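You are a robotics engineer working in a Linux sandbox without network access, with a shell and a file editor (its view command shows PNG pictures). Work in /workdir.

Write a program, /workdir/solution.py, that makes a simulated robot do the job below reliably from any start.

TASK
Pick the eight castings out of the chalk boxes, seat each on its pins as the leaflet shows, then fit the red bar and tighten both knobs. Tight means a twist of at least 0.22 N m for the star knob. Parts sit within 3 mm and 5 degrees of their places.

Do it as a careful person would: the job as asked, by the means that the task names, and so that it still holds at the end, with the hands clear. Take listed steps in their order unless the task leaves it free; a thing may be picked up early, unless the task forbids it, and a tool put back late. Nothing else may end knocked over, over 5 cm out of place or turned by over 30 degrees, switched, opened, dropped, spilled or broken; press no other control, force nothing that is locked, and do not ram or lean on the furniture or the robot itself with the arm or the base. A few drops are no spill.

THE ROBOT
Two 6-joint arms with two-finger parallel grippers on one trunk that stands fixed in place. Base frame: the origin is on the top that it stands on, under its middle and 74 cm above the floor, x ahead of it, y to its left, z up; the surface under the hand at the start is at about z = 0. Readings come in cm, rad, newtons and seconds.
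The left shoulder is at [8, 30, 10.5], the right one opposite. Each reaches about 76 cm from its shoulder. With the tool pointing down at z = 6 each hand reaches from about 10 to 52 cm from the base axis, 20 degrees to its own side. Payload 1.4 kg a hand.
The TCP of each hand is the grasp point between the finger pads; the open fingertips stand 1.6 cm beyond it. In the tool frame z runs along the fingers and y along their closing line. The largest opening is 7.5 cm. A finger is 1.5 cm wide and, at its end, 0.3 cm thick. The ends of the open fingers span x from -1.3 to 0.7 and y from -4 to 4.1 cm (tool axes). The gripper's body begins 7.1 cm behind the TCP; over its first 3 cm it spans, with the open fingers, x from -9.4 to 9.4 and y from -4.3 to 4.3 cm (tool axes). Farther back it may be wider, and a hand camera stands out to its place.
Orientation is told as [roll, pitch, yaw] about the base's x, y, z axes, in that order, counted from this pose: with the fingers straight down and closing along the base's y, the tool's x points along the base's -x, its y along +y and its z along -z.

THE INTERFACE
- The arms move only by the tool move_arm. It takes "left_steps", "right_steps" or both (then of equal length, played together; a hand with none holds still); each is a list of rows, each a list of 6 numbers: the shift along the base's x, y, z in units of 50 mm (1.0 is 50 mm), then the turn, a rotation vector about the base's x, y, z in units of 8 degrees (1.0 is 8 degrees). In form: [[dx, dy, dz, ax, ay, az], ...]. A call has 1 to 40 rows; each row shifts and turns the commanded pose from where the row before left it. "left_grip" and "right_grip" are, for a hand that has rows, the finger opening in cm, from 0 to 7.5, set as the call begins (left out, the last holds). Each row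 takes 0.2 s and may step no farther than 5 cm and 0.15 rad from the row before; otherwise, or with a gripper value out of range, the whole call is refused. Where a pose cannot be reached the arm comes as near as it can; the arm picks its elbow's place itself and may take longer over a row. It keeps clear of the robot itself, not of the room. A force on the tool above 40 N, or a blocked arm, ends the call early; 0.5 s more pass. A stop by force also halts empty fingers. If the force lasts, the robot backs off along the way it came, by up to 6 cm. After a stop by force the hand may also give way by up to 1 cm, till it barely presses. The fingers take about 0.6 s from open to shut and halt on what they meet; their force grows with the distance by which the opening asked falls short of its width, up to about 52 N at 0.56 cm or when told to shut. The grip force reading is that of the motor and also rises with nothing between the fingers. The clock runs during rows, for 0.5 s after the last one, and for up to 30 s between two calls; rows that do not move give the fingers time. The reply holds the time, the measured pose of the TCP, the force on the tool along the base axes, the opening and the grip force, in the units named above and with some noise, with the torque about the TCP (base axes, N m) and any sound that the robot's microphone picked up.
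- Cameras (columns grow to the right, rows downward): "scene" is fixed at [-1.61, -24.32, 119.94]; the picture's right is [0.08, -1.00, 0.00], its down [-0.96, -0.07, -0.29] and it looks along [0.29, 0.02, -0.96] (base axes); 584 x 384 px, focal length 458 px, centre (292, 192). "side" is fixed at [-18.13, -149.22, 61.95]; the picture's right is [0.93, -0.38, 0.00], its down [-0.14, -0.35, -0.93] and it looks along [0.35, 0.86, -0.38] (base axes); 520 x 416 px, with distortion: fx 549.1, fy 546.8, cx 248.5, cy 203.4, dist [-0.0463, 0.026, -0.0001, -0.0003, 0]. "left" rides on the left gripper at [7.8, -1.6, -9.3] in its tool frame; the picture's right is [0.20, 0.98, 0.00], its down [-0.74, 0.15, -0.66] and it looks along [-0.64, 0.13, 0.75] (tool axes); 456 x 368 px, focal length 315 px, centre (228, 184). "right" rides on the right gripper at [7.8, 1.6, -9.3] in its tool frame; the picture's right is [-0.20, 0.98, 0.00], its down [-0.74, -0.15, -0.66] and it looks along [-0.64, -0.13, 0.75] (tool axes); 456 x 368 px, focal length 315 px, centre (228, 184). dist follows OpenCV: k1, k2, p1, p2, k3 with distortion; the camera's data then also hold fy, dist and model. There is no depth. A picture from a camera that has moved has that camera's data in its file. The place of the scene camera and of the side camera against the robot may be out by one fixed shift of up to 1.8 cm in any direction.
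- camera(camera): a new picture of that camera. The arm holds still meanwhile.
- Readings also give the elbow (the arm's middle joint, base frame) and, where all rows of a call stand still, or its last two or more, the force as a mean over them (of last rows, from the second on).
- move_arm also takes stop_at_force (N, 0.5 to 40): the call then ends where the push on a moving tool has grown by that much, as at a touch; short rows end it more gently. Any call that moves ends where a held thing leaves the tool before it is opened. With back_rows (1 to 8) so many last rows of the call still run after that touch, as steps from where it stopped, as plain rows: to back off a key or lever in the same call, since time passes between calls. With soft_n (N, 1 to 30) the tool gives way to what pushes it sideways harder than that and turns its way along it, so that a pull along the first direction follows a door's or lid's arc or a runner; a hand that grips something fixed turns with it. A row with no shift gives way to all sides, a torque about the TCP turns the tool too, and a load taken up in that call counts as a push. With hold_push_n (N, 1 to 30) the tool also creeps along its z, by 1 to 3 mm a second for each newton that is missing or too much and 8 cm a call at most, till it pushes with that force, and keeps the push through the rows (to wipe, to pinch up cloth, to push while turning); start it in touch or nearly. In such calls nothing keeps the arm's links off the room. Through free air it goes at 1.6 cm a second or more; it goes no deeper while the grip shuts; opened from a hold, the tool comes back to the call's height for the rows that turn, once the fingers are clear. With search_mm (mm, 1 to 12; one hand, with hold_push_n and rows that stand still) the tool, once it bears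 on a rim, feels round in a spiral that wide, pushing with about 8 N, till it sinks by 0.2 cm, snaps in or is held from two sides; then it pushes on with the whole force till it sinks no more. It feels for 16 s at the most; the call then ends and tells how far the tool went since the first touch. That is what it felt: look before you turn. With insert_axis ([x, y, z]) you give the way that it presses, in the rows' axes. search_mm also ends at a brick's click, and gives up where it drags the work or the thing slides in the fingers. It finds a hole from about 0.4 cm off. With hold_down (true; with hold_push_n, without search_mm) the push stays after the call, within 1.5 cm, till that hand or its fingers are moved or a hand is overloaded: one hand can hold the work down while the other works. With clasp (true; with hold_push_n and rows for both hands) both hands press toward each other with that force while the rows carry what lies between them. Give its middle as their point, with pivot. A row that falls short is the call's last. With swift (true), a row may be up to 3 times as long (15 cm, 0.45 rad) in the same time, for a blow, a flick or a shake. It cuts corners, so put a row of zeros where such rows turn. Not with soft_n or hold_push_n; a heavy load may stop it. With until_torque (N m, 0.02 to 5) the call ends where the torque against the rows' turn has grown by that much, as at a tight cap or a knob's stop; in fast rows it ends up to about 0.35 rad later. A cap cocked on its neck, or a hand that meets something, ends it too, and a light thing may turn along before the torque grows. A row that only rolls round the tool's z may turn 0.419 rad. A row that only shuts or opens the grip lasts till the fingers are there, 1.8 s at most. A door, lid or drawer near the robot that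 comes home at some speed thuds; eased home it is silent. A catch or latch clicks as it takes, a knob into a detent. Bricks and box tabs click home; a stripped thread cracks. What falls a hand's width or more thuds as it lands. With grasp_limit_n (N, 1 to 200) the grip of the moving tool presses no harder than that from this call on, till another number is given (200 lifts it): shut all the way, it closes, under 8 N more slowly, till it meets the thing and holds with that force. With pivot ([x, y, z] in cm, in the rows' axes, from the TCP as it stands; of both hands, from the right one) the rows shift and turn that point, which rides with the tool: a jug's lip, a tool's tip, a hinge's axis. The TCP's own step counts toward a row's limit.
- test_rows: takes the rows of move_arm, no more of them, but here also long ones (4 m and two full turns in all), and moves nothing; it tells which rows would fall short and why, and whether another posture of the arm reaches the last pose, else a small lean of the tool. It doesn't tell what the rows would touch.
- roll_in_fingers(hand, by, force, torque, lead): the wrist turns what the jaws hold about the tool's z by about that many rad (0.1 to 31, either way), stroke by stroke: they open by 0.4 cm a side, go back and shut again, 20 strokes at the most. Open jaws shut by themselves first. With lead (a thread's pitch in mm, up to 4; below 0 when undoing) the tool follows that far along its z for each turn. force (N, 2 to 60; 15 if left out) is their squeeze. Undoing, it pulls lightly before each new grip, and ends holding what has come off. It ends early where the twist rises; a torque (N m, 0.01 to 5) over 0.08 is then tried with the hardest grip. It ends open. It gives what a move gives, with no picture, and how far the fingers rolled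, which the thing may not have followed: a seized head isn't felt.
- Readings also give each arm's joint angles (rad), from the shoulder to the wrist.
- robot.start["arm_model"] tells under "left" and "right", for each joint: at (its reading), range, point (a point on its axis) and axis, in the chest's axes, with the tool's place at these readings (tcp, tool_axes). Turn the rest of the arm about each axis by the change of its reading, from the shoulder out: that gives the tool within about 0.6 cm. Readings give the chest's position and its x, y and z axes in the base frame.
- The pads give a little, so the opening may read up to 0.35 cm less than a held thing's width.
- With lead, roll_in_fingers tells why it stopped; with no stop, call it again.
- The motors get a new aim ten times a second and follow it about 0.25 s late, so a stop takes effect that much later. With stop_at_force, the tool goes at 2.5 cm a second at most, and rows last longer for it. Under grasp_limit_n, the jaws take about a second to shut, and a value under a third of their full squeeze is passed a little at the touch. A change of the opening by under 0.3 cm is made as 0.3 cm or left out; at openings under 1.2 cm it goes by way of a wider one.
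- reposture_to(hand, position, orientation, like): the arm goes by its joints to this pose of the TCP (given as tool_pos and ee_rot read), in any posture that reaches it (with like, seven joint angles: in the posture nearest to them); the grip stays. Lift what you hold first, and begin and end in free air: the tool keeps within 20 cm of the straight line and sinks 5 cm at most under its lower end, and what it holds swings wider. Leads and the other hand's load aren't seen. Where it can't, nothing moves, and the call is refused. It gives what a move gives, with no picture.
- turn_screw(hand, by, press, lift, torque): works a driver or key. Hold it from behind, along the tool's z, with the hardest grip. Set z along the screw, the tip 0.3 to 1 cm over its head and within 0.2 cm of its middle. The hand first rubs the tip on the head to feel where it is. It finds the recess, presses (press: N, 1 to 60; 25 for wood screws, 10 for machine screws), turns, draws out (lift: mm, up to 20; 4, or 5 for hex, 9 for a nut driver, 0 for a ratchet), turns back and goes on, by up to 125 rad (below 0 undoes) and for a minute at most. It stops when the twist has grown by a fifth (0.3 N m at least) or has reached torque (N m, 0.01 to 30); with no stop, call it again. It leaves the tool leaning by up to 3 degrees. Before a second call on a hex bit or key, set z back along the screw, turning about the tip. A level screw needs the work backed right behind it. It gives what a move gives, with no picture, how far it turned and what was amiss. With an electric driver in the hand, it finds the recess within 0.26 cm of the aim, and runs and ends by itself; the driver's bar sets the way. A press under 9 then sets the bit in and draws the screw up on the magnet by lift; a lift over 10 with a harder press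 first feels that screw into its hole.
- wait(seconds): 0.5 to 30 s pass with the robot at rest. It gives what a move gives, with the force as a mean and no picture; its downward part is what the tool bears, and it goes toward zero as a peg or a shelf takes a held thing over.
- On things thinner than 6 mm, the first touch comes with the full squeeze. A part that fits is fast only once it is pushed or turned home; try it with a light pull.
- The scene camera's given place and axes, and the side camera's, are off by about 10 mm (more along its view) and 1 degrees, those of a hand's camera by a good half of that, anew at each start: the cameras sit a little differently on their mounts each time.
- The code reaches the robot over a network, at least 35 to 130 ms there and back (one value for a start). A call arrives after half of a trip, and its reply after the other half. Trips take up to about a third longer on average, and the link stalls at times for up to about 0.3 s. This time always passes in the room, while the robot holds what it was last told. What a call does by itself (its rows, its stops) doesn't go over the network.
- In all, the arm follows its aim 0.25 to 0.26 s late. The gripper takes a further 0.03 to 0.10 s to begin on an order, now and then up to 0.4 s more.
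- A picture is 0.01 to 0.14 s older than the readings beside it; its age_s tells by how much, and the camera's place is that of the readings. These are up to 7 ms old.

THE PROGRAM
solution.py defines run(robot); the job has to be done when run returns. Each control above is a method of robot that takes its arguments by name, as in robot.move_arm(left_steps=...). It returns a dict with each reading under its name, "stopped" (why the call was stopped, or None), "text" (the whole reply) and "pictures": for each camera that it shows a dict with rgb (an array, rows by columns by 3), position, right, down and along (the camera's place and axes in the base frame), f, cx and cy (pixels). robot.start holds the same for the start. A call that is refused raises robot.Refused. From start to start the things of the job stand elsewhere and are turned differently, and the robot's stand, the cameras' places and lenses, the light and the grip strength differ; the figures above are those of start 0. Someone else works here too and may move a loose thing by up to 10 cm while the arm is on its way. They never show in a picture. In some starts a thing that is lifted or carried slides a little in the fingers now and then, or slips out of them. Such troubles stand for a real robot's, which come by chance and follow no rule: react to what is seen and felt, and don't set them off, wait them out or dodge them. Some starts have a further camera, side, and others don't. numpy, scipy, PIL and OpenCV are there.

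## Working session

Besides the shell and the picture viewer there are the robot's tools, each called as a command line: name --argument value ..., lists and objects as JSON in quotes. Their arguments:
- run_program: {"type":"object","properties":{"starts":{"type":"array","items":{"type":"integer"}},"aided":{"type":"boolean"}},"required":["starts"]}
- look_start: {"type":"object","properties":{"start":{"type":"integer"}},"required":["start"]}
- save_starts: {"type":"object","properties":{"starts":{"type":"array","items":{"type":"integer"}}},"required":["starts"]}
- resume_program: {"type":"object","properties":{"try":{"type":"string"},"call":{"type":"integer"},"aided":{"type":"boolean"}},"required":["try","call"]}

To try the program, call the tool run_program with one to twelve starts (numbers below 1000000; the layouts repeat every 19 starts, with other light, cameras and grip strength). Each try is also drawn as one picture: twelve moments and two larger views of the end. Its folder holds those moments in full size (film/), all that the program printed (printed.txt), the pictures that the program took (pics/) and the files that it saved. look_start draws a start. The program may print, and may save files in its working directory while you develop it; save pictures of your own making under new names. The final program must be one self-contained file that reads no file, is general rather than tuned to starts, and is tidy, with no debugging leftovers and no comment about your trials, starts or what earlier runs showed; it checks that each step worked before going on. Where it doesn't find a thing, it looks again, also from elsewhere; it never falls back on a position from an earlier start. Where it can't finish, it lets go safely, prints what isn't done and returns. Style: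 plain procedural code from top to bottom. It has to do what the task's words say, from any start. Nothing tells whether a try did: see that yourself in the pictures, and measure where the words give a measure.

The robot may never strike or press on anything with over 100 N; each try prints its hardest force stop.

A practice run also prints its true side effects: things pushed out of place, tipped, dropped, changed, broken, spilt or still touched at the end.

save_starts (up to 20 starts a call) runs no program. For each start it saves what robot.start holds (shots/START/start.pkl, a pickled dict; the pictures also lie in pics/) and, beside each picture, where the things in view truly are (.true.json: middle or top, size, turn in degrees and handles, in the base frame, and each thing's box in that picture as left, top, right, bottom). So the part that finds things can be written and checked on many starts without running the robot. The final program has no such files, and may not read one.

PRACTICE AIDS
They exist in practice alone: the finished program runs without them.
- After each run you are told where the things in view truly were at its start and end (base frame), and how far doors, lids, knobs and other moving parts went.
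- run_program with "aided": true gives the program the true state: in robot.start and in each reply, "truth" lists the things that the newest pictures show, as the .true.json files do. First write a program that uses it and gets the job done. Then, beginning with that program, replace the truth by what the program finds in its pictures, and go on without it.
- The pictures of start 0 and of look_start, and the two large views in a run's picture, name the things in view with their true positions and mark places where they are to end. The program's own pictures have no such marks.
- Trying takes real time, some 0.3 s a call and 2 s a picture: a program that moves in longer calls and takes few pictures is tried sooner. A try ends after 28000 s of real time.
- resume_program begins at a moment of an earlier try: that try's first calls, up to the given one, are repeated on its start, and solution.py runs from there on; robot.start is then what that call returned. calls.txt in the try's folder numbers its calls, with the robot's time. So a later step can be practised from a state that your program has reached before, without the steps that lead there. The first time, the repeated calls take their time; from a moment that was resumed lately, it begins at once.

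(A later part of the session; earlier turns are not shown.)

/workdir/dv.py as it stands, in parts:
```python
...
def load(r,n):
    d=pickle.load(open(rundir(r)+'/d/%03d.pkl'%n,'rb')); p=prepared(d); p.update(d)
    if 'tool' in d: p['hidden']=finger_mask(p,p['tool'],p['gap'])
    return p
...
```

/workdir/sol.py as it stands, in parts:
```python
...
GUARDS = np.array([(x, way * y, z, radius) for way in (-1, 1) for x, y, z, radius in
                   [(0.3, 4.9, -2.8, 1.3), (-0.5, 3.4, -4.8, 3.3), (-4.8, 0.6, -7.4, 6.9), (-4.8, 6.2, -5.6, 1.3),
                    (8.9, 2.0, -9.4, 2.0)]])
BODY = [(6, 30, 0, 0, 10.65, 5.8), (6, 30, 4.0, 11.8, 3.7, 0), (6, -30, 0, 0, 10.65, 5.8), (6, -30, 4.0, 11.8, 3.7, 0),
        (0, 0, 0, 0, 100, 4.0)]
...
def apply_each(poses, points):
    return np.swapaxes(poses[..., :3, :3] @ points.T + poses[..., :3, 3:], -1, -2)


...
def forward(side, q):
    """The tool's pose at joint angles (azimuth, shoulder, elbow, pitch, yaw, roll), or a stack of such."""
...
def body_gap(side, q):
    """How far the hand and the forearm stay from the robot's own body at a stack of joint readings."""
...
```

```bash
cd /workdir; cat src/30_models.py | sed -n 1,205p; cat t7.py | head -40; ls runs/032_start292/d | head -80 | tr '\n' ' '
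```

```text
# ---------------------------------------------------------------- models of the things

def casting_shape(name):
    """Bosses, webs and nest of a casting, about the middle of its underside."""
    shape, hand, row, y = NESTS[name]
    bosses = np.array(SHAPES[shape]["bosses"], float) * [1, hand, 1, 1]
    middle = bosses[:, :2].mean(0)
    bosses[:, :2] -= middle
    grips = [(x - middle[0], hand * y - middle[1], hand * angle * DEG + half, width, cost)
             for x, y, angles, width, cost in GRIPS[shape] for angle in angles for half in (0, np.pi)]
    return dict(SHAPES[shape], name=name, bosses=bosses, grips=grips,
                nest=flat(row * ROW_X, y, np.pi * (row < 0), PAD_TOP) @ shift(*middle))


def prism(circles, foot, top, step=0.2):
    """The convex solid round these circles (x, y, radius): outline points, their normals, and its two heights."""
    circles, ring = np.array(circles, float), spokes(72)[np.arange(73) % 72]
    outer = circles[(ring @ circles[:, :2].T + circles[:, 2]).argmax(1)]
    line = outer[:, :2] + outer[:, 2:] * ring
    length = np.r_[0, np.cumsum(norm(np.diff(line, axis=0), axis=1))]
    stops = np.linspace(0, length[-1], int(length[-1] / step), endpoint=False)
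    columns = np.stack([np.interp(stops, length, column) for column in np.c_[line, ring].T], 1)
    return columns[:, :2], columns[:, 2:], foot, top


def solid(prisms):
    """A thing made of these prisms, with points all over it and its outermost points."""
    points = []
    for xy, normals, foot, top in prisms:
        inner = grid_of(*[(half, MAP_CELL / 2) for half in np.ptp(xy, axis=0) / 2]) + (xy.max(0) + xy.min(0)) / 2
        inner = inner[(inner @ normals.T <= (xy * normals).sum(1)).all(1)]
        points += [at_height(inner, foot), at_height(inner, top)]
        points += [at_height(xy, z) for z in np.linspace(foot, top, int((top - foot) / 0.2) + 2)]
    points = np.concatenate(points)
    ways = grid_of(*[(1, 0.25)] * 3)
    corners = [np.concatenate([at_height(xy[(spokes(24) @ xy.T).argmax(1)], z) for z in heights])
               for xy, _, *heights in prisms]
    return dict(prisms=prisms, relief=points, corners=np.array(corners), middle=points.mean(0), spread=points.var(0),
                hull=points[np.unique((ways @ points.T).argmax(1))])


def casting_model(name):
    model = casting_shape(name)
    bosses, ring = model["bosses"], spokes(RING_POINTS)
    rims = [level_edges(np.r_[b[:2] + ring * (b[3] + RIM_IN), b[:2] + ring * (b[2] - RIM_OUT)],
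                        CASTING_HEIGHT - RIM_Z, np.r_[ring, -ring]) for b in bosses]
    prisms = [prism([b[:3]], 0.0, CASTING_HEIGHT) for b in bosses]
    for i, j, half_i, half_j in model["webs"]:
        prisms += [prism([(*bosses[i, :2], half_i), (*bosses[j, :2], half_j)], 0.0, WEB_HEIGHT),
                   prism([(*bosses[i, :2], WEB_RIB[0]), (*bosses[j, :2], WEB_RIB[0])], WEB_HEIGHT, WEB_RIB[1])]
    table = grip_table(model["grips"], 0.35)
    if name == "wishbone":
        # Fingers that lean toward the wide end of the fork squeeze it out of the jaws.
        wedged = ~table["rough"] & (table["grips"][:, 0, 0] < 0)
        table["costs"][wedged] += np.where(table["leans"][wedged] > 20 * DEG, np.inf, 0.5)
    lines = [(x, y, 0.7, yaw, width) for x, y, yaw, width, _ in model["grips"]]
    lines += [(x, y, 0.7, k * 15 * DEG, 2 * radius) for x, y, radius, _ in bosses for k in range(24)]
    return dict(model, kind="casting", channel="shade", rims=np.concatenate(rims), weight=0.15, turns=1, lines=lines,
                marks=at_height(bosses[model["pinned"], :2], 0.0), entry=PIN_TOP - PAD_TOP, **solid(prisms), **table)


def bar_model():
    corners = grid_of((1, 2), (1, 2))
    prisms = [prism(at_height(corners * np.subtract(BAR_HALF, 0.6), 0.6), 0.0, BAR_THICK),
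              prism(at_height(corners * np.subtract(RIB_HALF, 0.1), 0.1), BAR_THICK, RIB_TOP, 0.3)]
    grips = [(0.0, 0.0, yaw, 2 * RIB_HALF[1], 0.0) for yaw in (0, np.pi)]
    lines = [(0, 0, z, yaw, 2 * half[1]) for z, half in ((1.8, RIB_HALF), (0.4, BAR_HALF)) for yaw in (0, np.pi)]
    return dict(name="red bar", kind="bar", channel="red", polarity=-1, weight=1.0, turns=2, lines=lines,
                nest=flat(0, 0, np.pi / 2, POST_TOP), marks=np.array([(-STUD_Y, 0, 0), (STUD_Y, 0, 0)]),
                entry=STUD_TOP - POST_TOP, **solid(prisms), **grip_table(grips, BAR_THICK + 0.4))


def knob_model(name, way):
    star = [(0, 0, STAR_CORE)] + [(*LOBE_OUT * lobe, LOBE_RADIUS) for lobe in spokes(6)]
    prisms = [prism([circle], STAR_FOOT + 0.05, KNOB_HEIGHT - 0.05, 0.14) for circle in star]
    prisms.append(prism([(0, 0, KNOB_HUB)], 0.1, STAR_FOOT))
    width = 2 * (LOBE_OUT * np.sin(60 * DEG) + LOBE_RADIUS)
    grips = [(0.0, 0.0, (60 * k + off) * DEG, across, cost) for k in range(6) for off, across, cost in
             ((0, width, 0.0), (15, 3.8, ROUGH_GRIP), (30, 3.8, 3 * ROUGH_GRIP), (45, 3.8, ROUGH_GRIP))]
    lines = [(0, 0, z, k * 15 * DEG, across) for k in range(24) for z, across in ((2.1, 3.65), (0.7, 2 * KNOB_HUB))]
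    return dict(name=name, kind="knob", channel="shade", polarity=1, weight=0.0, turns=24, lines=lines,
                nest=flat(0, way * STUD_Y, 0, POST_TOP + BAR_THICK), marks=np.zeros((1, 3)),
                entry=STUD_TOP - POST_TOP - BAR_THICK, **solid(prisms), **grip_table(grips, 1.0, 0.55))


def grip_table(grips, floor, beyond=0.0):
    """Each grip at each lean, as the tool's pose on the thing, with the fingertips at height floor.

    Leaning fingers reach past the grip's middle, by beyond times the sine of their lean.
    """
    table = []
    for x, y, yaw, width, cost in grips:
        for lean in LEANS:
            pose = flat(x, y, yaw) @ shift(beyond * np.sin(lean)) @ turn(y=-lean) @ DOWN
            pose = pose @ shift(0.25 * np.sin(3 * lean), 0, -0.85)
            lowest = apply(pose, [(-0.55, 0, TIP), (0.6, 0, TIP)])[:, 2].min()
            table.append((shift(z=floor - lowest) @ pose, width, lean, cost >= ROUGH_GRIP,
                          cost + ((lean - 6 * DEG) / 0.35) ** 2))
    columns = dict(zip(("grips", "widths", "leans", "rough", "costs"), map(np.array, zip(*table))))
    return dict(columns, setbacks={side: np.zeros(len(table)) for side in SIDES})


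def cover(pic, model, T):
    """1 where a thing at this pose would show in the picture."""
    mask = np.zeros(pic["shade"].shape, np.uint8)
    corners = apply(inv(pic["pose"]) @ T, model["corners"])
    pixels = (corners[..., :2] / np.maximum(corners[..., 2:], 0.1) * pic["f"] + [pic["cx"], pic["cy"]]) * 8 - 4
    for outline, ahead in zip(pixels.astype(np.int32), corners[..., 2] > 1.5):
        if ahead.any():
            cv2.fillConvexPoly(mask, cv2.convexHull(outline[ahead]), 1, shift=3)
    return mask


def silhouette(model, pic, T):
    """The edge model of the outline that a thing at this pose shows to the camera, as if darker than all behind it."""
    eye, edges = apply(inv(T), pic["pose"][:3, 3]), []
    for xy, normals, foot, top in model["prisms"]:
        facing = ((eye[:2] - xy) * normals).sum(1) > 0
        for z, shown in ((top, eye[2] > top), (foot, eye[2] < foot)):
            rim = level_edges(xy, z, normals)
            rim[:, 2, 2] += 0.02 if z == top else -0.02
            edges.append(rim[facing != shown])
        heights = np.arange(foot + 0.1, top, 0.2)
        for k in np.flatnonzero(facing != np.roll(facing, 1)):
            points = at_height(np.tile(xy[k], (len(heights), 1)), heights)
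            edges.append(edge_points(points, np.array([0, 0, 1.0]), at_height(normals[k], 0.0)))
    edges = np.concatenate(edges)
    uv, normal = edge_pixels(pic, T, edges)
    covered = sample(cover(pic, model, T).astype(np.float32), (uv + 2.5 * normal)[None])[0]
    return edges[(covered < 0.3) | ~in_sight(pic, uv)]


def edges_of(model, pic, T):
    """A casting's bright rims; of the bar or a knob, the outline that it shows to this camera."""
    if "rims" in model:
        return model["rims"]
    edges = silhouette(model, pic, T)
    edges[:, 2] = edges[:, 0] + model["polarity"] * (edges[:, 2] - edges[:, 0])
    return edges


def outline_distance(model, xy):
    """How far points lie outside a casting's outline, seen from above."""
    bosses = model["bosses"]
    distance = (norm(xy[:, None] - bosses[:, :2], axis=2) - bosses[:, 2]).min(1)
    for i, j, half_i, half_j in model["webs"]:
        start, span = bosses[i, :2], bosses[j, :2] - bosses[i, :2]
        t = np.clip((xy - start) @ span / (span @ span), 0, 1)
        distance = np.minimum(distance, norm(xy - start - t[:, None] * span, axis=1) - half_i - t * (half_j - half_i))
    return distance


def jig_map():
    """The distance to the nearest yellow outline, on a grid of JIG_CELL over the plate."""
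    xy = grid_of((PLATE_HALF[0] + 2, JIG_CELL), (PLATE_HALF[1] + 2, JIG_CELL))
    distance = np.min([outline_distance(model, apply(inv(model["nest"]), at_height(xy, 0.0))[:, :2])
                       for model in map(casting_shape, NESTS)], 0) - OUTLINE_GAP
    return distance.reshape(len(np.unique(xy[:, 0])), -1)


def jig_model():
    """The pads, pins, posts and studs of the jig, and in its relief also the plate's top."""
    prisms = []
    for model in map(casting_shape, NESTS):
        bores = np.c_[apply(model["nest"], at_height(model["bosses"][:, :2], 0.0))[:, :2], model["bosses"][:, 3]]
        prisms += [prism([bore + [0, 0, PAD_OUT]], 0.0, PAD_TOP) for bore in bores]
        prisms += [prism([bore], PAD_TOP, top)
                   for bore, top in zip(bores[model["pinned"]], (INNER_PIN_TOP, PIN_TOP, PIN_TOP))]
    for y in (-STUD_Y, STUD_Y):
        prisms += [prism([(0, y, 1.0)], 0.0, POST_TOP), prism([(0, y, 0.4)], POST_TOP, STUD_TOP)]
    model = solid(prisms)
    plate = at_height(grid_of((PLATE_HALF[0], MAP_CELL / 2), (PLATE_HALF[1], MAP_CELL / 2)), 0.0)
    return dict(model, relief=np.r_[model["relief"], plate])


def body_model():
    """The robot's post, the feet of its arms and their plates, as far up as a hand's camera may see them."""
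    plates = [prism(at_height(grid_of((1, 2), (1, 2)) * FOOT_PLATE + BASE[side], 0.5), 0.0, 0.5) for side in SIDES]
    return solid(plates + [prism([circle], 0.0, min(height, 22.0)) for *circle, height in FIXTURES])


def finger_edges(gap):
    edges = []
    for way in (-1, 1):
        corners = (FINGER_OUTLINE + [0, gap / 2, 0]) * [1, way, 1]
        outward = [(0, way, 0), (0, way, 0), (0, 0, 1), (-0.5, -way, 0.5), (-1, -way, 0)]
        for start, end, out, count in zip(corners, corners[1:], outward, (10, 10, 3, 4, 14)):
            points = start + (np.arange(count)[:, None] + 0.5) / count * (end - start)
            edges.append(edge_points(points, (end - start) / norm(end - start), np.array(out, float)))
    return np.concatenate(edges)


def finger_mask(pic, tool, gap):
    """1 where the hand hides the view of its own camera."""
    mask = np.zeros(pic["shade"].shape, np.uint8)
    for way in (-1, 1):
        corners = [project(pic, tool, [(x, way * (gap / 2 + y), z) for x, y in
                                       ((back, inner), (front, inner), (front, outer))])
                   for z, back, front, inner, outer in FINGER_SECTIONS]
        for pair in zip(corners, corners[1:]):
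            cv2.fillConvexPoly(mask, cv2.convexHull(np.concatenate(pair).astype(np.int32)), 1)
    mask[-45:] = 1
    return cv2.dilate(mask, np.ones((7, 7), np.uint8)).astype(np.float32)
from sol import *
import pickle,glob
np.set_printoptions(precision=2,suppress=True,linewidth=200)
def getjob(path):
    import sol
    saved=pickle.load(open(path,'rb')); sol.new_arm=lambda start,side: saved['arms'][side]
    class R: start=None
    job=new_job(R); job.update(saved); draw_maps(job); return job
if __name__=='__main__':
    job=getjob('runs/007_start7/d/job_28.pkl'); name='far steering arm'; m=job['models'][name]
    draw_maps(job,name); print(job['places'][name])
    for s in SIDES:
        t=table_costs(job,s,m,job['places'][name]); f=nest_costs(job,s,m)[0]
        print(s,np.isfinite(t).sum(),np.isfinite(f).sum(),np.flatnonzero(np.isfinite(f)),np.flatnonzero(np.isfinite(t)))
    print(len(free_spots(job,m)))
    from vis import save
    save('a',(np.dstack([job['bare']*200,job['wide map'].clip(0,5)*50,job['bare']*200]))[::-1,::-1].astype(np.uint8))
001.pkl 002.pkl 003.pkl 004.pkl 005.pkl 006.pkl 007.pkl 008.pkl 009.pkl 010.pkl 011.pkl 012.pkl 013.pkl 014.pkl 015.pkl 016.pkl 017.pkl 018.pkl 019.pkl 020.pkl 021.pkl 022.pkl 023.pkl 024.pkl 025.pkl 026.pkl 027.pkl 028.pkl 029.pkl 030.pkl 031.pkl 032.pkl 033.pkl 034.pkl 035.pkl 036.pkl 037.pkl 038.pkl 039.pkl 040.pkl 041.pkl 042.pkl 043.pkl 044.pkl 045.pkl 046.pkl 047.pkl 048.pkl 049.pkl 050.pkl 051.pkl 052.pkl 053.pkl 054.pkl 055.pkl 056.pkl 057.pkl 058.pkl 059.pkl 060.pkl 061.pkl 062.pkl 063.pkl 064.pkl 065.pkl 066.pkl 067.pkl 068.pkl 069.pkl 070.pkl 071.pkl 072.pkl 073.pkl 074.pkl 075.pkl 076.pkl 077.pkl 078.pkl 079.pkl 080.pkl 
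```

```bash
cd /workdir; cat > t_292.py <<'E'
from t7 import *
mv=pickle.load(open('runs/032_start292/d/moves.pkl','rb'))
def parts(side,q):
    tool=forward(side,q); balls=apply_each(tool,GUARDS[:,:3]); g=[]
    for x,y,*half,r in BODY:
        b=abs(balls-[x,y,0])-half
        g.append(norm(np.maximum(b,0),axis=-1)+np.minimum(b.max(-1),0)-r-GUARDS[:,3])
    g=np.array(g); i=np.unravel_index(g.argmin(),g.shape); return g.min().round(2),i
for k,(s,q0,path,q,cmd,t) in enumerate(mv):
    if np.allclose(q,cmd) or body_gap(s,path).min()<2:
        g=body_gap(s,path)
        print(k,s,'BARRED' if np.allclose(q,cmd) else 'ok',len(path),'gap end %.2f min %.2f at %d'%(g[-1],g.min(),g.argmin()),'reached',parts(s,q),'end',parts(s,path[-1]),'cmd',parts(s,cmd)[0],np.degrees(path[-1]).round(0),forward(s,path[-1])[:3,3])
E
python t_292.py | cut -c1-260 | head -60; ls runs/032_start292; ls runs/032_start292/film | head -3; grep -c . runs/032_start292/calls.txt; grep -n "test_rows" *.py | head
```

```text
21 right ok 27 gap end 1.77 min 1.71 at 24 reached (np.float64(1.7), (np.int64(4), np.int64(7))) end (np.float64(1.77), (np.int64(4), np.int64(7))) cmd 1.73 [ 76.  -5. 124.  53.  -2.  -2.] [11.79 -7.89  5.5 ]
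22 right ok 5 gap end 1.88 min 1.80 at 0 reached (np.float64(1.84), (np.int64(4), np.int64(7))) end (np.float64(1.88), (np.int64(4), np.int64(7))) cmd 1.9 [ 76.  -4. 129.  47.  -1.  -2.] [11.82 -7.85  3.33]
23 right ok 3 gap end 1.86 min 1.84 at 0 reached (np.float64(1.78), (np.int64(4), np.int64(7))) end (np.float64(1.86), (np.int64(4), np.int64(7))) cmd 1.91 [ 76.  -2. 131.  43.  -1.  -2.] [11.87 -7.64  1.91]
24 right ok 6 gap end 1.88 min 1.79 at 0 reached (np.float64(1.94), (np.int64(4), np.int64(7))) end (np.float64(1.88), (np.int64(4), np.int64(7))) cmd 1.93 [ 76.  -8. 124.  55.  -1.  -2.] [11.57 -8.44  6.71]
45 left BARRED 25 gap end 1.78 min 1.78 at 24 reached (np.float64(3.29), (np.int64(0), np.int64(4))) end (np.float64(1.78), (np.int64(0), np.int64(4))) cmd 3.29 [-87. -25. 138.  66.  -8. -45.] [ 7.46 17.07  6.11]
46 left ok 8 gap end 1.26 min 1.26 at 7 reached (np.float64(1.28), (np.int64(0), np.int64(0))) end (np.float64(1.26), (np.int64(0), np.int64(0))) cmd 0.8 [-94. -27. 131.  80.  -2. -74.] [ 8.88 17.71  9.79]
47 left BARRED 8 gap end 1.47 min 1.47 at 7 reached (np.float64(2.64), (np.int64(0), np.int64(3))) end (np.float64(1.47), (np.int64(0), np.int64(3))) cmd 2.64 [ -77.  -22.  136.   76.  -17. -107.] [ 8.49 16.14  6.21]
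48 left ok 7 gap end 1.48 min 1.48 at 6 reached (np.float64(1.48), (np.int64(0), np.int64(0))) end (np.float64(1.48), (np.int64(0), np.int64(0))) cmd 1.73 [-93. -26. 131.  80.  -2. -75.] [ 9.14 17.56  9.8 ]
49 left BARRED 27 gap end 1.51 min 1.51 at 26 reached (np.float64(2.3), (np.int64(0), np.int64(6))) end (np.float64(1.51), (np.int64(0), np.int64(8))) cmd 2.3 [-90. -25. 137.  74.  14.  97.] [ 5.74 16.08  6.17]
50 left ok 25 gap end 1.46 min 1.46 at 24 reached (np.float64(1.52), (np.int64(0), np.int64(0))) end (np.float64(1.46), (np.int64(0), np.int64(0))) cmd 0.75 [-93. -26. 131.  80.  -2. -75.] [ 9.02 17.55  9.82]
51 left BARRED 22 gap end 3.93 min 1.96 at 2 reached (np.float64(4.34), (np.int64(0), np.int64(5))) end (np.float64(3.93), (np.int64(1), np.int64(7))) cmd 4.34 [-56.  -5. 129.  73. -13.  42.] [ 8.12 15.08  6.97]
52 left ok 21 gap end 1.39 min 1.39 at 20 reached (np.float64(1.33), (np.int64(0), np.int64(0))) end (np.float64(1.39), (np.int64(0), np.int64(0))) cmd 0.87 [-93. -27. 131.  81.  -2. -75.] [ 9.1  17.65  9.82]
53 left ok 26 gap end 20.05 min 1.45 at 0 reached (np.float64(20.05), (np.int64(0), np.int64(0))) end (np.float64(20.05), (np.int64(0), np.int64(0))) cmd 20.9 [ 63.   0.  89.  77.   0. -57.] [16.22 58.25 19.51]
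54 right BARRED 27 gap end 1.38 min 1.38 at 26 reached (np.float64(3.85), (np.int64(0), np.int64(6))) end (np.float64(3.2), (np.int64(0), np.int64(6))) cmd 3.85 [ 84.  40.  64.  75.  -2. -90.] [ 6.52 14.48  6.54]
56 left ok 25 gap end 1.45 min 1.45 at 24 reached (np.float64(1.06), (np.int64(0), np.int64(0))) end (np.float64(1.45), (np.int64(0), np.int64(0))) cmd 0.69 [-93. -27. 131.  80.  -2. -76.] [ 9.16 17.6   9.83]
57 left BARRED 6 gap end 2.07 min 0.97 at 0 reached (np.float64(1.5), (np.int64(0), np.int64(0))) end (np.float64(2.07), (np.int64(0), np.int64(1))) cmd 1.5 [-97. -20. 135.  69.  -2. -56.] [ 7.44 16.49  6.36]
58 left ok 6 gap end 1.84 min 1.55 at 0 reached (np.float64(1.57), (np.int64(0), np.int64(1))) end (np.float64(1.84), (np.int64(0), np.int64(1))) cmd 2.23 [-94. -28. 132.  81.  -2. -85.] [ 9.08 17.29  9.77]
59 left BARRED 9 gap end 1.56 min 1.56 at 8 reached (np.float64(2.86), (np.int64(0), np.int64(1))) end (np.float64(1.56), (np.int64(0), np.int64(1))) cmd 2.86 [-65. -23. 137.  75. -25. -99.] [ 8.84 16.62  6.34]
60 left ok 11 gap end 1.50 min 1.50 at 10 reached (np.float64(1.45), (np.int64(0), np.int64(0))) end (np.float64(1.5), (np.int64(0), np.int64(0))) cmd 0.77 [-90. -23. 129.  79.  -2. -43.] [ 8.41 18.56 10.05]
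61 left BARRED 18 gap end 1.71 min 0.65 at 4 reached (np.float64(3.1), (np.int64(0), np.int64(6))) end (np.float64(1.71), (np.int64(0), np.int64(6))) cmd 3.1 [-79. -25. 137.  68.   4.  56.] [ 6.3  16.49  6.38]
62 left ok 17 gap end 1.43 min 1.43 at 16 reached (np.float64(1.41), (np.int64(0), np.int64(0))) end (np.float64(1.43), (np.int64(0), np.int64(0))) cmd 0.7 [-90. -24. 129.  79.  -2. -43.] [ 8.42 18.63 10.01]
63 left ok 25 gap end 18.27 min 1.34 at 0 reached (np.float64(18.51), (np.int64(0), np.int64(4))) end (np.float64(18.27), (np.int64(0), np.int64(4))) cmd 19.2 [ 63.   0.  89.  77.   0. -43.] [16.47 57.23 19.31]
64 right BARRED 33 gap end 1.58 min 1.58 at 32 reached (np.float64(2.47), (np.int64(0), np.int64(3))) end (np.float64(2.5), (np.int64(0), np.int64(3))) cmd 2.47 [ 84.  46.  53.  86.  21. 102.] [ 8.63 14.78  6.55]
66 left ok 25 gap end 1.31 min 1.31 at 24 reached (np.float64(0.96), (np.int64(0), np.int64(0))) end (np.float64(1.31), (np.int64(0), np.int64(0))) cmd 0.57 [-91. -24. 130.  79.  -2. -43.] [ 8.29 18.75 10.03]
67 left BARRED 24 gap end 1.17 min 1.17 at 23 reached (np.float64(2.92), (np.int64(0), np.int64(6))) end (np.float64(1.17), (np.int64(0), np.int64(8))) cmd 2.92 [-90. -23. 136.  76.  13. 108.] [ 5.72 15.94  6.27]
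68 left ok 22 gap end 1.40 min 1.40 at 21 reached (np.float64(1.31), (np.int64(0), np.int64(0))) end (np.float64(1.4), (np.int64(0), np.int64(0))) cmd 0.65 [-91. -24. 129.  79.  -2. -42.] [ 8.23 18.69 10.07]
69 left BARRED 17 gap end 3.65 min 2.11 at 0 reached (np.float64(4.36), (np.int64(0), np.int64(5))) end (np.float64(3.65), (np.int64(0), np.int64(5))) cmd 4.36 [-65. -11. 131.  71.  -7.  41.] [ 7.3  15.52  6.86]
173 left ok 27 gap end 1.41 min 1.41 at 26 reached (np.float64(1.13), (np.int64(0), np.int64(0))) end (np.float64(1.41), (np.int64(0), np.int64(0))) cmd 0.61 [-91. -23. 129.  79.  -2. -42.] [ 8.17 18.65 10.03]
174 left ok 10 gap end 0.01 min 0.01 at 9 reached (np.float64(-0.0), (np.int64(0), np.int64(1))) end (np.float64(0.01), (np.int64(0), np.int64(1))) cmd -0.07 [-60. -35. 136.  77. -25. -71.] [ 8.81 18.55  8.93]
175 left BARRED 3 gap end -0.11 min -0.15 at 1 reached (np.float64(0.01), (np.int64(0), np.int64(1))) end (np.float64(-0.11), (np.int64(0), np.int64(1))) cmd 0.01 [-64. -35. 141.  70. -24. -67.] [ 8.22 18.06  6.72]
176 left BARRED 10 gap end -0.08 min -0.08 at 1 reached (np.float64(-0.25), (np.int64(0), np.int64(1))) end (np.float64(-0.08), (np.int64(1), np.int64(1))) cmd -0.25 [-73. -32. 151.  54. -23. -58.] [ 6.98 16.71  1.99]
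177 left ok 8 gap end 1.40 min -0.18 at 0 reached (np.float64(2.0), (np.int64(0), np.int64(0))) end (np.float64(1.4), (np.int64(0), np.int64(0))) cmd 2.74 [-52. -33. 125.  91. -24. -80.] [10.15 19.99 13.54]
178 left ok 9 gap end 1.71 min 1.71 at 8 reached (np.float64(1.42), (np.int64(0), np.int64(1))) end (np.float64(1.71), (np.int64(0), np.int64(1))) cmd 1.58 [-94. -28. 132.  81.  -2. -84.] [ 9.   17.35  9.58]
179 left BARRED 9 gap end 1.72 min 1.72 at 8 reached (np.float64(2.09), (np.int64(4), np.int64(7))) end (np.float64(1.72), (np.int64(4), np.int64(7))) cmd 2.09 [-94. -16. 133.  68.  -2. -39.] [ 7.32 16.29  6.45]
182 right BARRED 25 gap end 3.37 min 3.37 at 24 reached (np.float64(4.38), (np.int64(1), np.int64(6))) end (np.float64(4.11), (np.int64(1), np.int64(6))) cmd 4.38 [ 80.  36.  72.  71.   6. -96.] [ 7.18 14.03  6.27]
184 left ok 26 gap end 1.98 min 1.98 at 25 reached (np.float64(1.64), (np.int64(0), np.int64(1))) end (np.float64(1.98), (np.int64(0), np.int64(1))) cmd 1.23 [-93. -27. 131.  81.  -2. -85.] [ 9.18 17.19  9.78]
185 left BARRED 7 gap end 1.49 min 1.49 at 6 reached (np.float64(2.73), (np.int64(0), np.int64(3))) end (np.float64(1.49), (np.int64(0), np.int64(3))) cmd 2.73 [ -77.  -22.  135.   76.  -17. -107.] [ 8.46 16.18  6.3 ]
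186 left ok 11 gap end 1.71 min 1.71 at 10 reached (np.float64(1.69), (np.int64(0), np.int64(0))) end (np.float64(1.71), (np.int64(0), np.int64(0))) cmd 1.02 [-90. -23. 129.  79.  -2. -38.] [ 8.2  18.69 10.07]
187 left BARRED 18 gap end 1.09 min 1.09 at 17 reached (np.float64(2.26), (np.int64(0), np.int64(6))) end (np.float64(1.09), (np.int64(0), np.int64(6))) cmd 2.26 [-90. -28. 139.  70.  14.  76.] [ 5.73 16.7   6.17]
188 left ok 23 gap end 1.62 min 1.62 at 22 reached (np.float64(1.83), (np.int64(0), np.int64(0))) end (np.float64(1.62), (np.int64(0), np.int64(0))) cmd 0.98 [-93. -27. 131.  81.  -2. -80.] [ 9.06 17.48  9.8 ]
189 left BARRED 30 gap end 1.41 min 1.41 at 29 reached (np.float64(2.68), (np.int64(0), np.int64(8))) end (np.float64(1.41), (np.int64(0), np.int64(8))) cmd 2.68 [-89. -21. 135.  77.  13. 117.] [ 6.02 15.58  6.27]
190 left ok 22 gap end 1.70 min 1.70 at 21 reached (np.float64(1.66), (np.int64(0), np.int64(0))) end (np.float64(1.7), (np.int64(0), np.int64(0))) cmd 0.96 [-90. -23. 129.  79.  -2. -39.] [ 8.27 18.69 10.06]
193 left BARRED 1 gap end 2.59 min 2.59 at 0 reached (np.float64(2.97), (np.int64(1), np.int64(6))) end (np.float64(2.59), (np.int64(1), np.int64(6))) cmd 2.97 [-58.   6. 127.  72. -15.  33.] [ 7.55 14.77  5.19]
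194 left BARRED 3 gap end 0.57 min 0.57 at 2 reached (np.float64(1.19), (np.int64(1), np.int64(7))) end (np.float64(0.57), (np.int64(1), np.int64(6))) cmd 1.19 [-60.   7. 131.  67. -16.  34.] [ 6.69 15.16  3.31]
195 left ok 4 gap end 3.90 min 1.84 at 0 reached (np.float64(3.13), (np.int64(1), np.int64(7))) end (np.float64(3.9), (np.int64(1), np.int64(7))) cmd 4.62 [-58.   5. 124.  76. -15.  34.] [ 7.56 14.6   7.02]
196 left ok 21 gap end 1.66 min 1.66 at 20 reached (np.float64(1.33), (np.int64(0), np.int64(1))) end (np.float64(1.66), (np.int64(0), np.int64(0))) cmd 1.01 [-96. -28. 131.  81.  -2. -82.] [ 8.58 17.44  9.88]
197 left ok 26 gap end 20.05 min 1.16 at 0 reached (np.float64(20.36), (np.int64(0), np.int64(0))) end (np.float64(20.05), (np.int64(0), np.int64(0))) cmd 21.15 [ 63.   0.  89.  77.   0. -57.] [16.22 58.25 19.51]
198 right ok 30 gap end 1.70 min 1.70 at 29 reached (np.float64(3.31), (np.int64(0), np.int64(2))) end (np.float64(3.55), (np.int64(0), np.int64(2))) cmd 2.48 [84. 33. 74. 66. 21. 70.] [ 8.69 13.17  6.55]
199 right ok 3 gap end 0.64 min 0.64 at 2 reached (np.float64(2.59), (np.int64(0), np.int64(2))) end (np.float64(2.58), (np.int64(0), np.int64(2))) cmd 1.28 [86. 35. 75. 63. 20. 69.] [ 7.18 13.79  5.24]
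200 right BARRED 3 gap end 0.09 min 0.09 at 2 reached (np.float64(2.48), (np.int64(1), np.int64(0))) end (np.float64(0.66), (np.int64(1), np.int64(0))) cmd 2.48 [87. 36. 78. 58. 20. 67.] [ 6.4  14.12  3.17]
201 right ok 5 gap end 1.48 min 0.77 at 0 reached (np.float64(3.29), (np.int64(0), np.int64(2))) end (np.float64(3.96), (np.int64(0), np.int64(2))) cmd 3.98 [84. 33. 71. 69. 20. 70.] [ 8.45 13.23  8.04]
203 left ok 26 gap end 1.90 min 1.90 at 25 reached (np.float64(1.65), (np.int64(0), np.int64(0))) end (np.float64(1.9), (np.int64(0), np.int64(0))) cmd 1.08 [-95. -27. 130.  83.  -2. -82.] [ 8.66 17.4  10.52]
204 left ok 26 gap end 20.05 min 1.91 at 0 reached (np.float64(20.21), (np.int64(0), np.int64(0))) end (np.float64(20.05), (np.int64(0), np.int64(0))) cmd 21.1 [ 63.   0.  89.  77.   0. -57.] [16.22 58.25 19.51]
205 right BARRED 31 gap end 1.34 min 1.34 at 30 reached (np.float64(3.84), (np.int64(0), np.int64(6))) end (np.float64(3.16), (np.int64(0), np.int64(7))) cmd 3.84 [ 85.  42.  61.  77.  -2. -80.] [ 6.42 14.3   6.45]
207 left ok 25 gap end 1.69 min 1.69 at 24 reached (np.float64(1.24), (np.int64(0), np.int64(0))) end (np.float64(1.69), (np.int64(0), np.int64(0))) cmd 0.92 [-90. -23. 129.  79.  -2. -39.] [ 8.24 18.69 10.07]
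208 left ok 25 gap end 17.39 min 1.54 at 0 reached (np.float64(17.34), (np.int64(0), np.int64(4))) end (np.float64(17.39), (np.int64(0), np.int64(4))) cmd 18.08 [ 63.   0.  89.  77.   0. -38.] [16.63 56.86 19.25]
209 right BARRED 25 gap end 1.06 min 1.06 at 24 reached (np.float64(3.9), (np.int64(0), np.int64(6))) end (np.float64(3.84), (np.int64(0), np.int64(6))) cmd 3.9 [  85.   36.   71.   73.   -2. -110.] [ 6.26 14.37  6.43]
211 left ok 26 gap end 1.56 min 1.56 at 25 reached (np.float64(1.32), (np.int64(0), np.int64(0))) end (np.float64(1.56), (np.int64(0), np.int64(0))) cmd 0.78 [-94. -27. 131.  81.  -2. -79.] [ 8.97 17.52  9.81]
212 left ok 26 gap end 20.05 min 1.48 at 0 reached (np.float64(20.45), (np.int64(0), np.int64(0))) end (np.float64(20.05), (np.int64(0), np.int64(0))) cmd 21.04 [ 63.   0.  89.  77.   0. -57.] [16.22 58.25 19.51]
213 right BARRED 33 gap end 1.60 min 1.60 at 32 reached (np.float64(2.71), (np.int64(0), np.int64(3))) end (np.float64(2.7), (np.int64(0), np.int64(3))) cmd 2.71 [ 84.  45.  54.  86.  21. 102.] [ 8.69 14.45  6.39]
calls.txt
d
film
film.png
log.txt
pics
printed.txt
solution.py
00_0s.png
01_65s.png
02_151s.png
451
x1.py:11:        try: return robot.r.test_rows(left_steps=rows)
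```

```bash
cd /workdir; grep -E "CHECKPOINT|plan |TEXT|plan_right|recover|set_upright" runs/032_start292/log.txt | cut -c1-200 | sed -n '38,120p'
```

```text
 143  399.7   TEXT left hand out of reach, approached as far as the arm can: row 22 (row 22: the arm would meet the robot's body; short by 0.2 cm and 0.07 rad)
 143  399.7   plan far hub carrier <6.85 15.40 0.05 yaw -151.5 tilt 0.0> {side=left grip=106 spot=None turn=0.00 spare=2.00} lean 24 cost 1.8
 148  407.2 plan far hub carrier <6.91 15.45 0.02 yaw -151.6 tilt 0.0> {side=left grip=172 spot=<16.00 -3.00 0.00 yaw 105.0 tilt 0.0> turn=0.00 spare=2.00} lean -8 cost 3.0
 149  415.2   TEXT left hand out of reach, approached as far as the arm can: row 29 (row 29: the arm would meet the robot's body; short by 0.5 cm and 0.017 rad)
 149  415.2 CHECKPOINT install drop link False
 149  415.2   plan drop link <31.23 32.53 0.00 yaw 36.6 tilt 0.0> {side=left grip=5 spot=None turn=0.00 spare=2.00} lean 16 cost 0.2
 153  420.9 plan drop link <31.18 31.57 -0.04 yaw 35.5 tilt 0.0> {side=left grip=5 spot=None turn=0.00 spare=2.00} lean 16 cost 0.2
 173  451.9 CHECKPOINT install far caliper bracket False
 173  451.9   plan far caliper bracket <24.79 -16.44 0.00 yaw 168.0 tilt 0.0> {side=right grip=124 spot=None turn=0.00 spare=2.00} lean 8 cost 3.5
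 177  464.6 plan far caliper bracket <24.61 -15.88 0.02 yaw 166.9 tilt 0.0> {side=right grip=124 spot=<22.00 -24.00 0.00 yaw 105.0 tilt 0.0> turn=0.00 spare=2.00} lean 8 cost 3.5
 191  488.7   plan far caliper bracket <22.06 -23.95 0.16 yaw 104.8 tilt 0.2> {side=right grip=4 spot=None turn=0.00 spare=2.00} lean 8 cost 0.0
 194  492.4 plan far caliper bracket <22.24 -24.43 -0.01 yaw 103.9 tilt 0.0> {side=right grip=4 spot=None turn=0.00 spare=2.00} lean 8 cost 0.0
 213  524.1 CHECKPOINT install near caliper bracket False
 213  524.1   plan near caliper bracket <47.25 31.31 0.00 yaw -164.6 tilt 0.0> {side=left grip=14 spot=None turn=0.00 spare=2.00} lean 8 cost 0.0
 216  532.8 plan near caliper bracket <47.01 30.18 0.00 yaw -165.5 tilt 0.0> {side=left grip=14 spot=None turn=0.00 spare=2.00} lean 8 cost 0.0
 236  563.7 CHECKPOINT install wishbone False
 243  586.2   plan wishbone <21.02 -36.39 0.00 yaw 160.0 tilt 0.0> {side=right grip=13 spot=None turn=0.00 spare=2.00} lean 0 cost 0.1
 246  591.1 plan wishbone <20.40 -35.20 -0.07 yaw 159.5 tilt 0.0> {side=right grip=11 spot=<22.00 -27.00 0.00 yaw -105.0 tilt 0.0> turn=0.00 spare=2.00} lean -16 cost 1.2
 260  616.5   plan wishbone <21.88 -27.01 0.21 yaw -104.7 tilt 0.3> {side=right grip=14 spot=None turn=0.00 spare=2.00} lean 8 cost 0.0
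 263  620.2 plan wishbone <21.82 -27.33 -0.02 yaw -105.0 tilt 0.0> {side=right grip=14 spot=None turn=0.00 spare=2.00} lean 8 cost 0.0
 284  655.0 CHECKPOINT install near steering arm False
 288  672.8   plan near steering arm <22.67 50.07 0.00 yaw -75.1 tilt 0.0> {side=left grip=14 spot=None turn=0.00 spare=2.00} lean 8 cost 0.2
 290  678.7 plan near steering arm <23.32 48.80 0.14 yaw -76.3 tilt 0.0> {side=left grip=14 spot=None turn=0.00 spare=2.00} lean 8 cost 0.2
 311  711.0 CHECKPOINT install near hub carrier False
 311  711.0   plan near hub carrier <54.60 -27.93 0.00 yaw 92.9 tilt 0.0> {side=right grip=55 spot=None turn=0.00 spare=2.00} lean 16 cost 0.2
 315  726.9 plan near hub carrier <53.03 -27.18 -0.34 yaw 92.0 tilt 0.0> {side=right grip=55 spot=None turn=0.00 spare=2.00} lean 16 cost 0.2
 338  761.4 CHECKPOINT install far steering arm True
 338  761.4 CHECKPOINT install far hub carrier True
 338  761.4   plan far hub carrier <6.91 15.45 0.02 yaw -151.6 tilt 0.0> {side=left grip=106 spot=None turn=0.00 spare=2.00} lean 24 cost 1.8
 343  778.5 plan far hub carrier <7.03 15.44 0.03 yaw -151.2 tilt 0.0> {side=left grip=106 spot=None turn=0.00 spare=2.00} lean 24 cost 1.8
 346  784.4   TEXT left hand out of reach, approached as far as the arm can: row 2 (row 2: the arm would meet the robot's body; short by 0.8 cm and 0.0 rad)
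 349  786.7     TEXT left hand out of reach, approached as far as the arm can: row 2 (row 2: the arm would meet the robot's body; short by 0.4 cm and 0.0 rad)
 350  789.5   plan far hub carrier <6.97 15.43 -0.15 yaw -151.3 tilt 0.0> {side=left grip=125 spot=None turn=0.00 spare=2.00} lean 16 cost 1.2
 356  795.8 plan far hub carrier <7.09 15.23 0.08 yaw -151.4 tilt 0.0> {side=left grip=103 spot=<13.00 9.00 0.00 yaw -75.0 tilt 0.0> turn=0.00 spare=2.00} lean 0 cost 1.1
 357  799.3   TEXT left hand out of reach, approached as far as the arm can: row 8 (row 8: the arm would meet the robot's body; short by 0.3 cm and 0.105 rad)
 357  799.3   plan far hub carrier <7.09 15.23 0.08 yaw -151.4 tilt 0.0> {side=left grip=124 spot=None turn=0.00 spare=2.00} lean 8 cost 1.0
 362  803.9 plan far hub carrier <7.18 15.28 0.06 yaw -151.4 tilt 0.0> {side=right grip=132 spot=<19.00 -18.00 0.00 yaw -45.0 tilt 0.0> turn=0.00 spare=2.00} lean -8 cost 1.5
 365  822.3   TEXT right hand out of reach, approached as far as the arm can: row 27 (row 27: the arm would meet the robot's body; short by 0.4 cm and 0.0 rad)
 365  822.3   plan far hub carrier <7.18 15.28 0.06 yaw -151.4 tilt 0.0> {side=left grip=124 spot=None turn=0.00 spare=2.00} lean 8 cost 1.0
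 371  836.5 plan far hub carrier <7.12 15.36 0.05 yaw -151.4 tilt 0.0> {side=left grip=85 spot=<19.00 -18.00 0.00 yaw -45.0 tilt 0.0> turn=0.00 spare=2.00} lean 16 cost 0.6
 372  839.9   TEXT left hand out of reach, approached as far as the arm can: row 7 (row 7: the arm would meet the robot's body; short by 0.8 cm and 0.052 rad)
 372  839.9   plan far hub carrier <7.12 15.36 0.05 yaw -151.4 tilt 0.0> {side=left grip=67 spot=None turn=0.00 spare=2.00} lean 32 cost 2.1
 377  845.0 plan far hub carrier <7.07 15.40 0.03 yaw -151.2 tilt 0.0> {side=left grip=135 spot=<16.00 9.00 0.00 yaw 105.0 tilt 0.0> turn=0.00 spare=2.00} lean 16 cost 1.2
 378  850.2   TEXT left hand out of reach, approached as far as the arm can: row 17 (row 17: the arm would meet the robot's body; short by 0.4 cm and 0.052 rad)
 378  850.2   plan far hub carrier <7.07 15.40 0.03 yaw -151.2 tilt 0.0> {side=left grip=67 spot=None turn=0.00 spare=2.00} lean 32 cost 2.1
 383  858.1 plan far hub carrier <7.20 15.37 0.04 yaw -151.3 tilt 0.0> {side=left grip=15 spot=<16.00 -6.00 0.00 yaw 105.0 tilt 0.0> turn=0.00 spare=2.00} lean 16 cost 0.2
 384  866.0   TEXT left hand out of reach, approached as far as the arm can: row 30 (row 30: the arm would meet the robot's body; short by 0.2 cm and 0.052 rad)
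 384  866.0   plan far hub carrier <7.20 15.37 0.04 yaw -151.3 tilt 0.0> {side=left grip=67 spot=None turn=0.00 spare=2.00} lean 32 cost 2.1
 389  873.5 plan far hub carrier <7.07 15.46 0.02 yaw -151.2 tilt 0.0> {side=left grip=170 spot=<28.00 -21.00 0.00 yaw 45.0 tilt 0.0> turn=0.00 spare=2.00} lean -24 cost 4.7
 393  884.0   TEXT left hand out of reach, approached as far as the arm can: row 1 (row 1: the arm would meet the robot's body; short by 0.4 cm and 0.035 rad)
 396  886.5     TEXT left hand out of reach, approached as far as the arm can: row 4 (row 4: the arm would meet the robot's body; short by 0.6 cm and 0.0 rad)
 397  888.5   plan far hub carrier <6.51 15.51 0.12 yaw -151.3 tilt 0.0> {side=left grip=125 spot=None turn=0.00 spare=2.00} lean 16 cost 1.2
 403  898.9 plan far hub carrier <7.26 15.27 0.06 yaw -151.3 tilt 0.0> {side=right grip=166 spot=<28.00 -21.00 0.00 yaw 45.0 tilt 0.0> turn=0.00 spare=2.00} lean 24 cost 3.3
 411  924.0     TEXT right hand out of reach, approached as far as the arm can: row 3 (row 3: the arm would meet the robot's body; short by 0.8 cm and 0.0 rad)
 412  926.2   plan far hub carrier <6.61 15.45 0.76 yaw -150.7 tilt 0.0> {side=left grip=125 spot=None turn=0.00 spare=2.00} lean 16 cost 1.2
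 418  941.2 plan far hub carrier <7.16 15.35 0.03 yaw -151.6 tilt 0.0> {side=right grip=53 spot=<19.00 -18.00 0.00 yaw -45.0 tilt 0.0> turn=0.00 spare=2.00} lean 0 cost 0.1
 421  956.6   TEXT right hand out of reach, approached as far as the arm can: row 31 (row 31: the arm would meet the robot's body; short by 1.6 cm and 0.0 rad)
 421  956.6   plan far hub carrier <7.16 15.35 0.03 yaw -151.6 tilt 0.0> {side=left grip=67 spot=None turn=0.00 spare=2.00} lean 32 cost 2.1
 427  970.6 plan far hub carrier <6.98 15.42 0.02 yaw -151.2 tilt 0.0> {side=right grip=173 spot=<22.00 -21.00 0.00 yaw -45.0 tilt 0.0> turn=0.00 spare=2.00} lean 0 cost 2.6
 429  984.4   TEXT right hand out of reach, approached as far as the arm can: row 29 (row 29: the arm would meet the robot's body; short by 1.0 cm and 0.017 rad)
 429  984.4   plan far hub carrier <6.98 15.42 0.02 yaw -151.2 tilt 0.0> {side=left grip=67 spot=None turn=0.00 spare=2.00} lean 32 cost 2.1
 436 1004.0 plan far hub carrier <7.14 15.37 0.03 yaw -151.5 tilt 0.0> {side=right grip=46 spot=<25.00 -24.00 0.00 yaw -45.0 tilt 0.0> turn=0.00 spare=2.00} lean 24 cost 0.8
 439 1025.7   TEXT right hand out of reach, approached as far as the arm can: row 24 (row 24: the arm would meet the robot's body; short by 0.7 cm and 0.035 rad)
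 439 1025.7   plan far hub carrier <7.14 15.37 0.03 yaw -151.5 tilt 0.0> {side=left grip=67 spot=None turn=0.00 spare=2.00} lean 32 cost 2.1
 446 1044.7 plan far hub carrier <7.00 15.42 0.03 yaw -151.2 tilt 0.0> {side=left grip=27 spot=<19.00 -18.00 0.00 yaw -45.0 tilt 0.0> turn=0.00 spare=2.00} lean 32 cost 1.7
 447 1049.2   TEXT left hand out of reach, approached as far as the arm can: row 13 (row 13: the arm would meet the robot's body; short by 0.6 cm and 0.087 rad)
 447 1049.2 CHECKPOINT install drop link True
 447 1049.2 CHECKPOINT install far caliper bracket True
 447 1049.2 CHECKPOINT install near caliper bracket True
 447 1049.2 CHECKPOINT install wishbone True
 447 1049.2 CHECKPOINT install near steering arm True
 447 1049.2 CHECKPOINT install near hub carrier True
```

```bash
cd /workdir; cat x1.py | head -60; ls x*.py; grep -l test_rows runs/*/calls.txt | head; for f in $(grep -l test_rows runs/*/calls.txt | head -2); do d=$(dirname $f); head -c 1500 $d/printed.txt; ls $d; done
```

```text
def _truth(r,word):
    return [(t['name'],t.get('centre'),t.get('yaw')) for t in r.get('truth',[]) if word in t['name']]
def probe(robot,job):
    arm=job['arms']['left']; out=[]
    for a in job['arms'].values(): 
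        drive(job, a, joint_path(a["q"], TUCKED + [a["q"][0], 0, 0, 0, 0, 0], 0.0, 5.0), rest=0); park(job,a,ASIDE)
    def test(poses):
        rows=[]; b=forward('left',arm['command'])
        for T in poses:
            rows.append(np.r_[(T-b)[:3,3]/5,untwist(T@inv(b))[:3]/(8*DEG)].tolist()); b=T
        try: return robot.r.test_rows(left_steps=rows)
        except robot.Refused as e: return dict(text='REFUSED '+str(e))
    n=0
    for az in (0,-1.2):
        swing_to(job,arm,TUCKED+[az,0,0,0,0,0])
        for z in (2.0,8.0):
            for lean in ((-24,-8,8,24,44) if az==0 else (-8,16)):
                for yaw in (range(-150,151,15) if az==0 else range(-120,121,30)):
                    P=[shift(*BASE['left'],z)@turn(z=az)@shift(r)@turn(z=yaw*DEG)@turn(y=-lean*DEG)@DOWN for r in np.arange(32,3,-1.)]
                    r=test(P); out.append((az,z,lean,yaw,np.array(P),r['text'])); n+=1
                    if n in(8,11,30): print(az,z,lean,yaw,{k:v for k,v in r.items() if k!='pictures'})
        _pk.dump(out,open('d/probe.pkl','wb'))
    swing_to(job,arm,TUCKED)
    T=shift(24,30,6)@DOWN; travel(job,arm,T)
    r=robot.move_arm(left_steps=[[-.5,0,0,0,0,0]]*8); print({k:v for k,v in r.items() if k!='pictures'}); take_reply(job,arm,r)
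    r=robot.move_arm(left_steps=[[0,0,0,0,0,0]]*3); print(r['left_tool_pos'])
    r=robot.move_arm(left_steps=[[.2,0,0,0,0,0]]*5+[[0]*6]*2); print(r['left_tool_pos'])
    for k in range(3):
        T=shift(30+3*k,30-4*k,9)@turn(z=.3*k)@DOWN
        r=robot.reposture_to(hand='left',position=T[:3,3].tolist(),orientation=Rotation.from_matrix((T@DOWN)[:3,:3]).as_euler('xyz').tolist()); take_reply(job,arm,r)
        arm['command']=inverse('left',T)
        for d in ((1,0,1),(-1,0,-1),(0,1,0),(0,-1,0),(1,0,-1),(-1,0,1)): slide(job,arm,shift(*np.array(d)*2)@tool_of(job,arm))
def do_bar(job):
    name='red bar'; model=job['models'][name]
    for k in range(3):
        if not find(job,name): return
        plan=plan_move(job,name); arm=job['arms'][plan['side']]
        held=pick(job,arm,name,plan['grip'])
        if held is None: continue
        if plan['spot'] is None: break
        set_down(job,arm,name,held,plan['spot'])
    nest=model['nest']@turn(z=plan['turn'])
    travel(job, arm, jig_of(job["belief"]) @ shift(z=model["entry"] + 1.5) @ nest @ inv(held))
    held,misses=line_up(job,arm,model,held,nest,model['entry']+.8,.3,2)
    helper=view_bar_end(job,arm,held)
    def both():
        pic=look(job,arm); jig=see_jig(job,pic); h=check_hold(job,arm,pic,model,held); mine=inv(jig)@pic['tool']@h
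        his=bar_by_helper(job,helper,mine)
        _p('HOLDER',apply(mine,model['marks']).ravel(),'HELPER',None if his is None else apply(his,model['marks']).ravel(),_truth(_S['last'],'bar'))
        return h if his is None else h@shift((inv(mine)@his)[0,3])
    for attempt in range(4):
        held=both()
        held,misses=line_up(job,arm,model,held,nest,model['entry']+.3,.12,5)
        held=both()
        above = tool_of(job, arm) @ held; above[:3, 3] -= misses.mean(0)
        for rise in (1.3,.6,0):
            goal = shift(z=rise - model["entry"] - 0.3) @ above @ inv(held)
            slide(job, arm, goal, 0.3, touching=True); held=both()
            if tool_of(job, arm)[2, 3] > goal[2, 3] + 0.5: break
        else: break
x1.py
x2.py
x3.py
x4.py
x5.py
x6.py
runs/008_start3/calls.txt
   1    3.2 drive l 6 err [ 0.02 -0.01 -0.12] dq [-0.09  0.12  0.16 -0.13  0.11 -0.03] F [4.0, 0.1, 2.3] gap 7.51
   2    6.6 drive l 11 err [-0.04  0.18  0.58] dq [-0.1  -0.06 -1.24  0.54  0.54 -0.1 ] F [1.5, 1.7, -0.5] gap 7.51
   3    8.8 drive r 7 err [-0.35 -0.03 -0.11] dq [-0.05 -0.41  0.65  0.19  0.04  0.16] F [2.8, 0.4, 2.3] gap 7.51
   4   12.1 drive r 11 err [-0.25 -0.45  0.14] dq [-0.14  0.24 -0.52 -0.21 -1.13  0.37] F [-1.0, 1.9, -2.4] gap 7.51
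   5   15.5 drive l 11 err [ 0.    0.06 -0.44] dq [ 0.25  0.44  0.56 -0.28 -0.35 -0.52] F [-1.3, 0.0, 0.6] gap 7.51
0 2.0 -24 -45 {'stopped': None, 'text': "left hand would fall short: row 22, 23, 24, 25, 26, 27, 28, 29 (row 22: the arm would meet the robot's body; short by 0.8 cm and 0.0 rad; no clear posture reaches the last pose from here)", 'left hand would fall short': "row 22, 23, 24, 25, 26, 27, 28, 29 (row 22: the arm would meet the robot's body; short by 0.8 cm and 0.0 rad; no clear posture reaches the last pose from here)", 'truth': [{'name': 'left-hand steering arm', 'centre': [57.3, -21.1, 1.0], 'size': [4.9, 10.5, 2.0], 'yaw': -175.0, 'tilt': 0, 'foot_top_z': [0.0, 2.0]}, {'name': 'right-hand hub carrier', 'centre': [9.7, 11.4, 1.0], 'size': [5.4, 10.4, 2.0], 'yaw': -149.0, 'tilt': 0, 'foot_top_z': [0.0, 2.0]}, {'name': 'drop link', 'centre': [47.5, 49.7, 1.0], 'size': [3.0, 10.6, 2.0], 'yaw': 154.0, 'tilt': 0, 'foot_top_z': [0.0, 2.0]}, {'name': 'right-hand caliper bracket', 'centre': [17.5, -13.2, 1.0], 'sizecalls.txt
d
film
film.png
pics
printed.txt
solution.py
```

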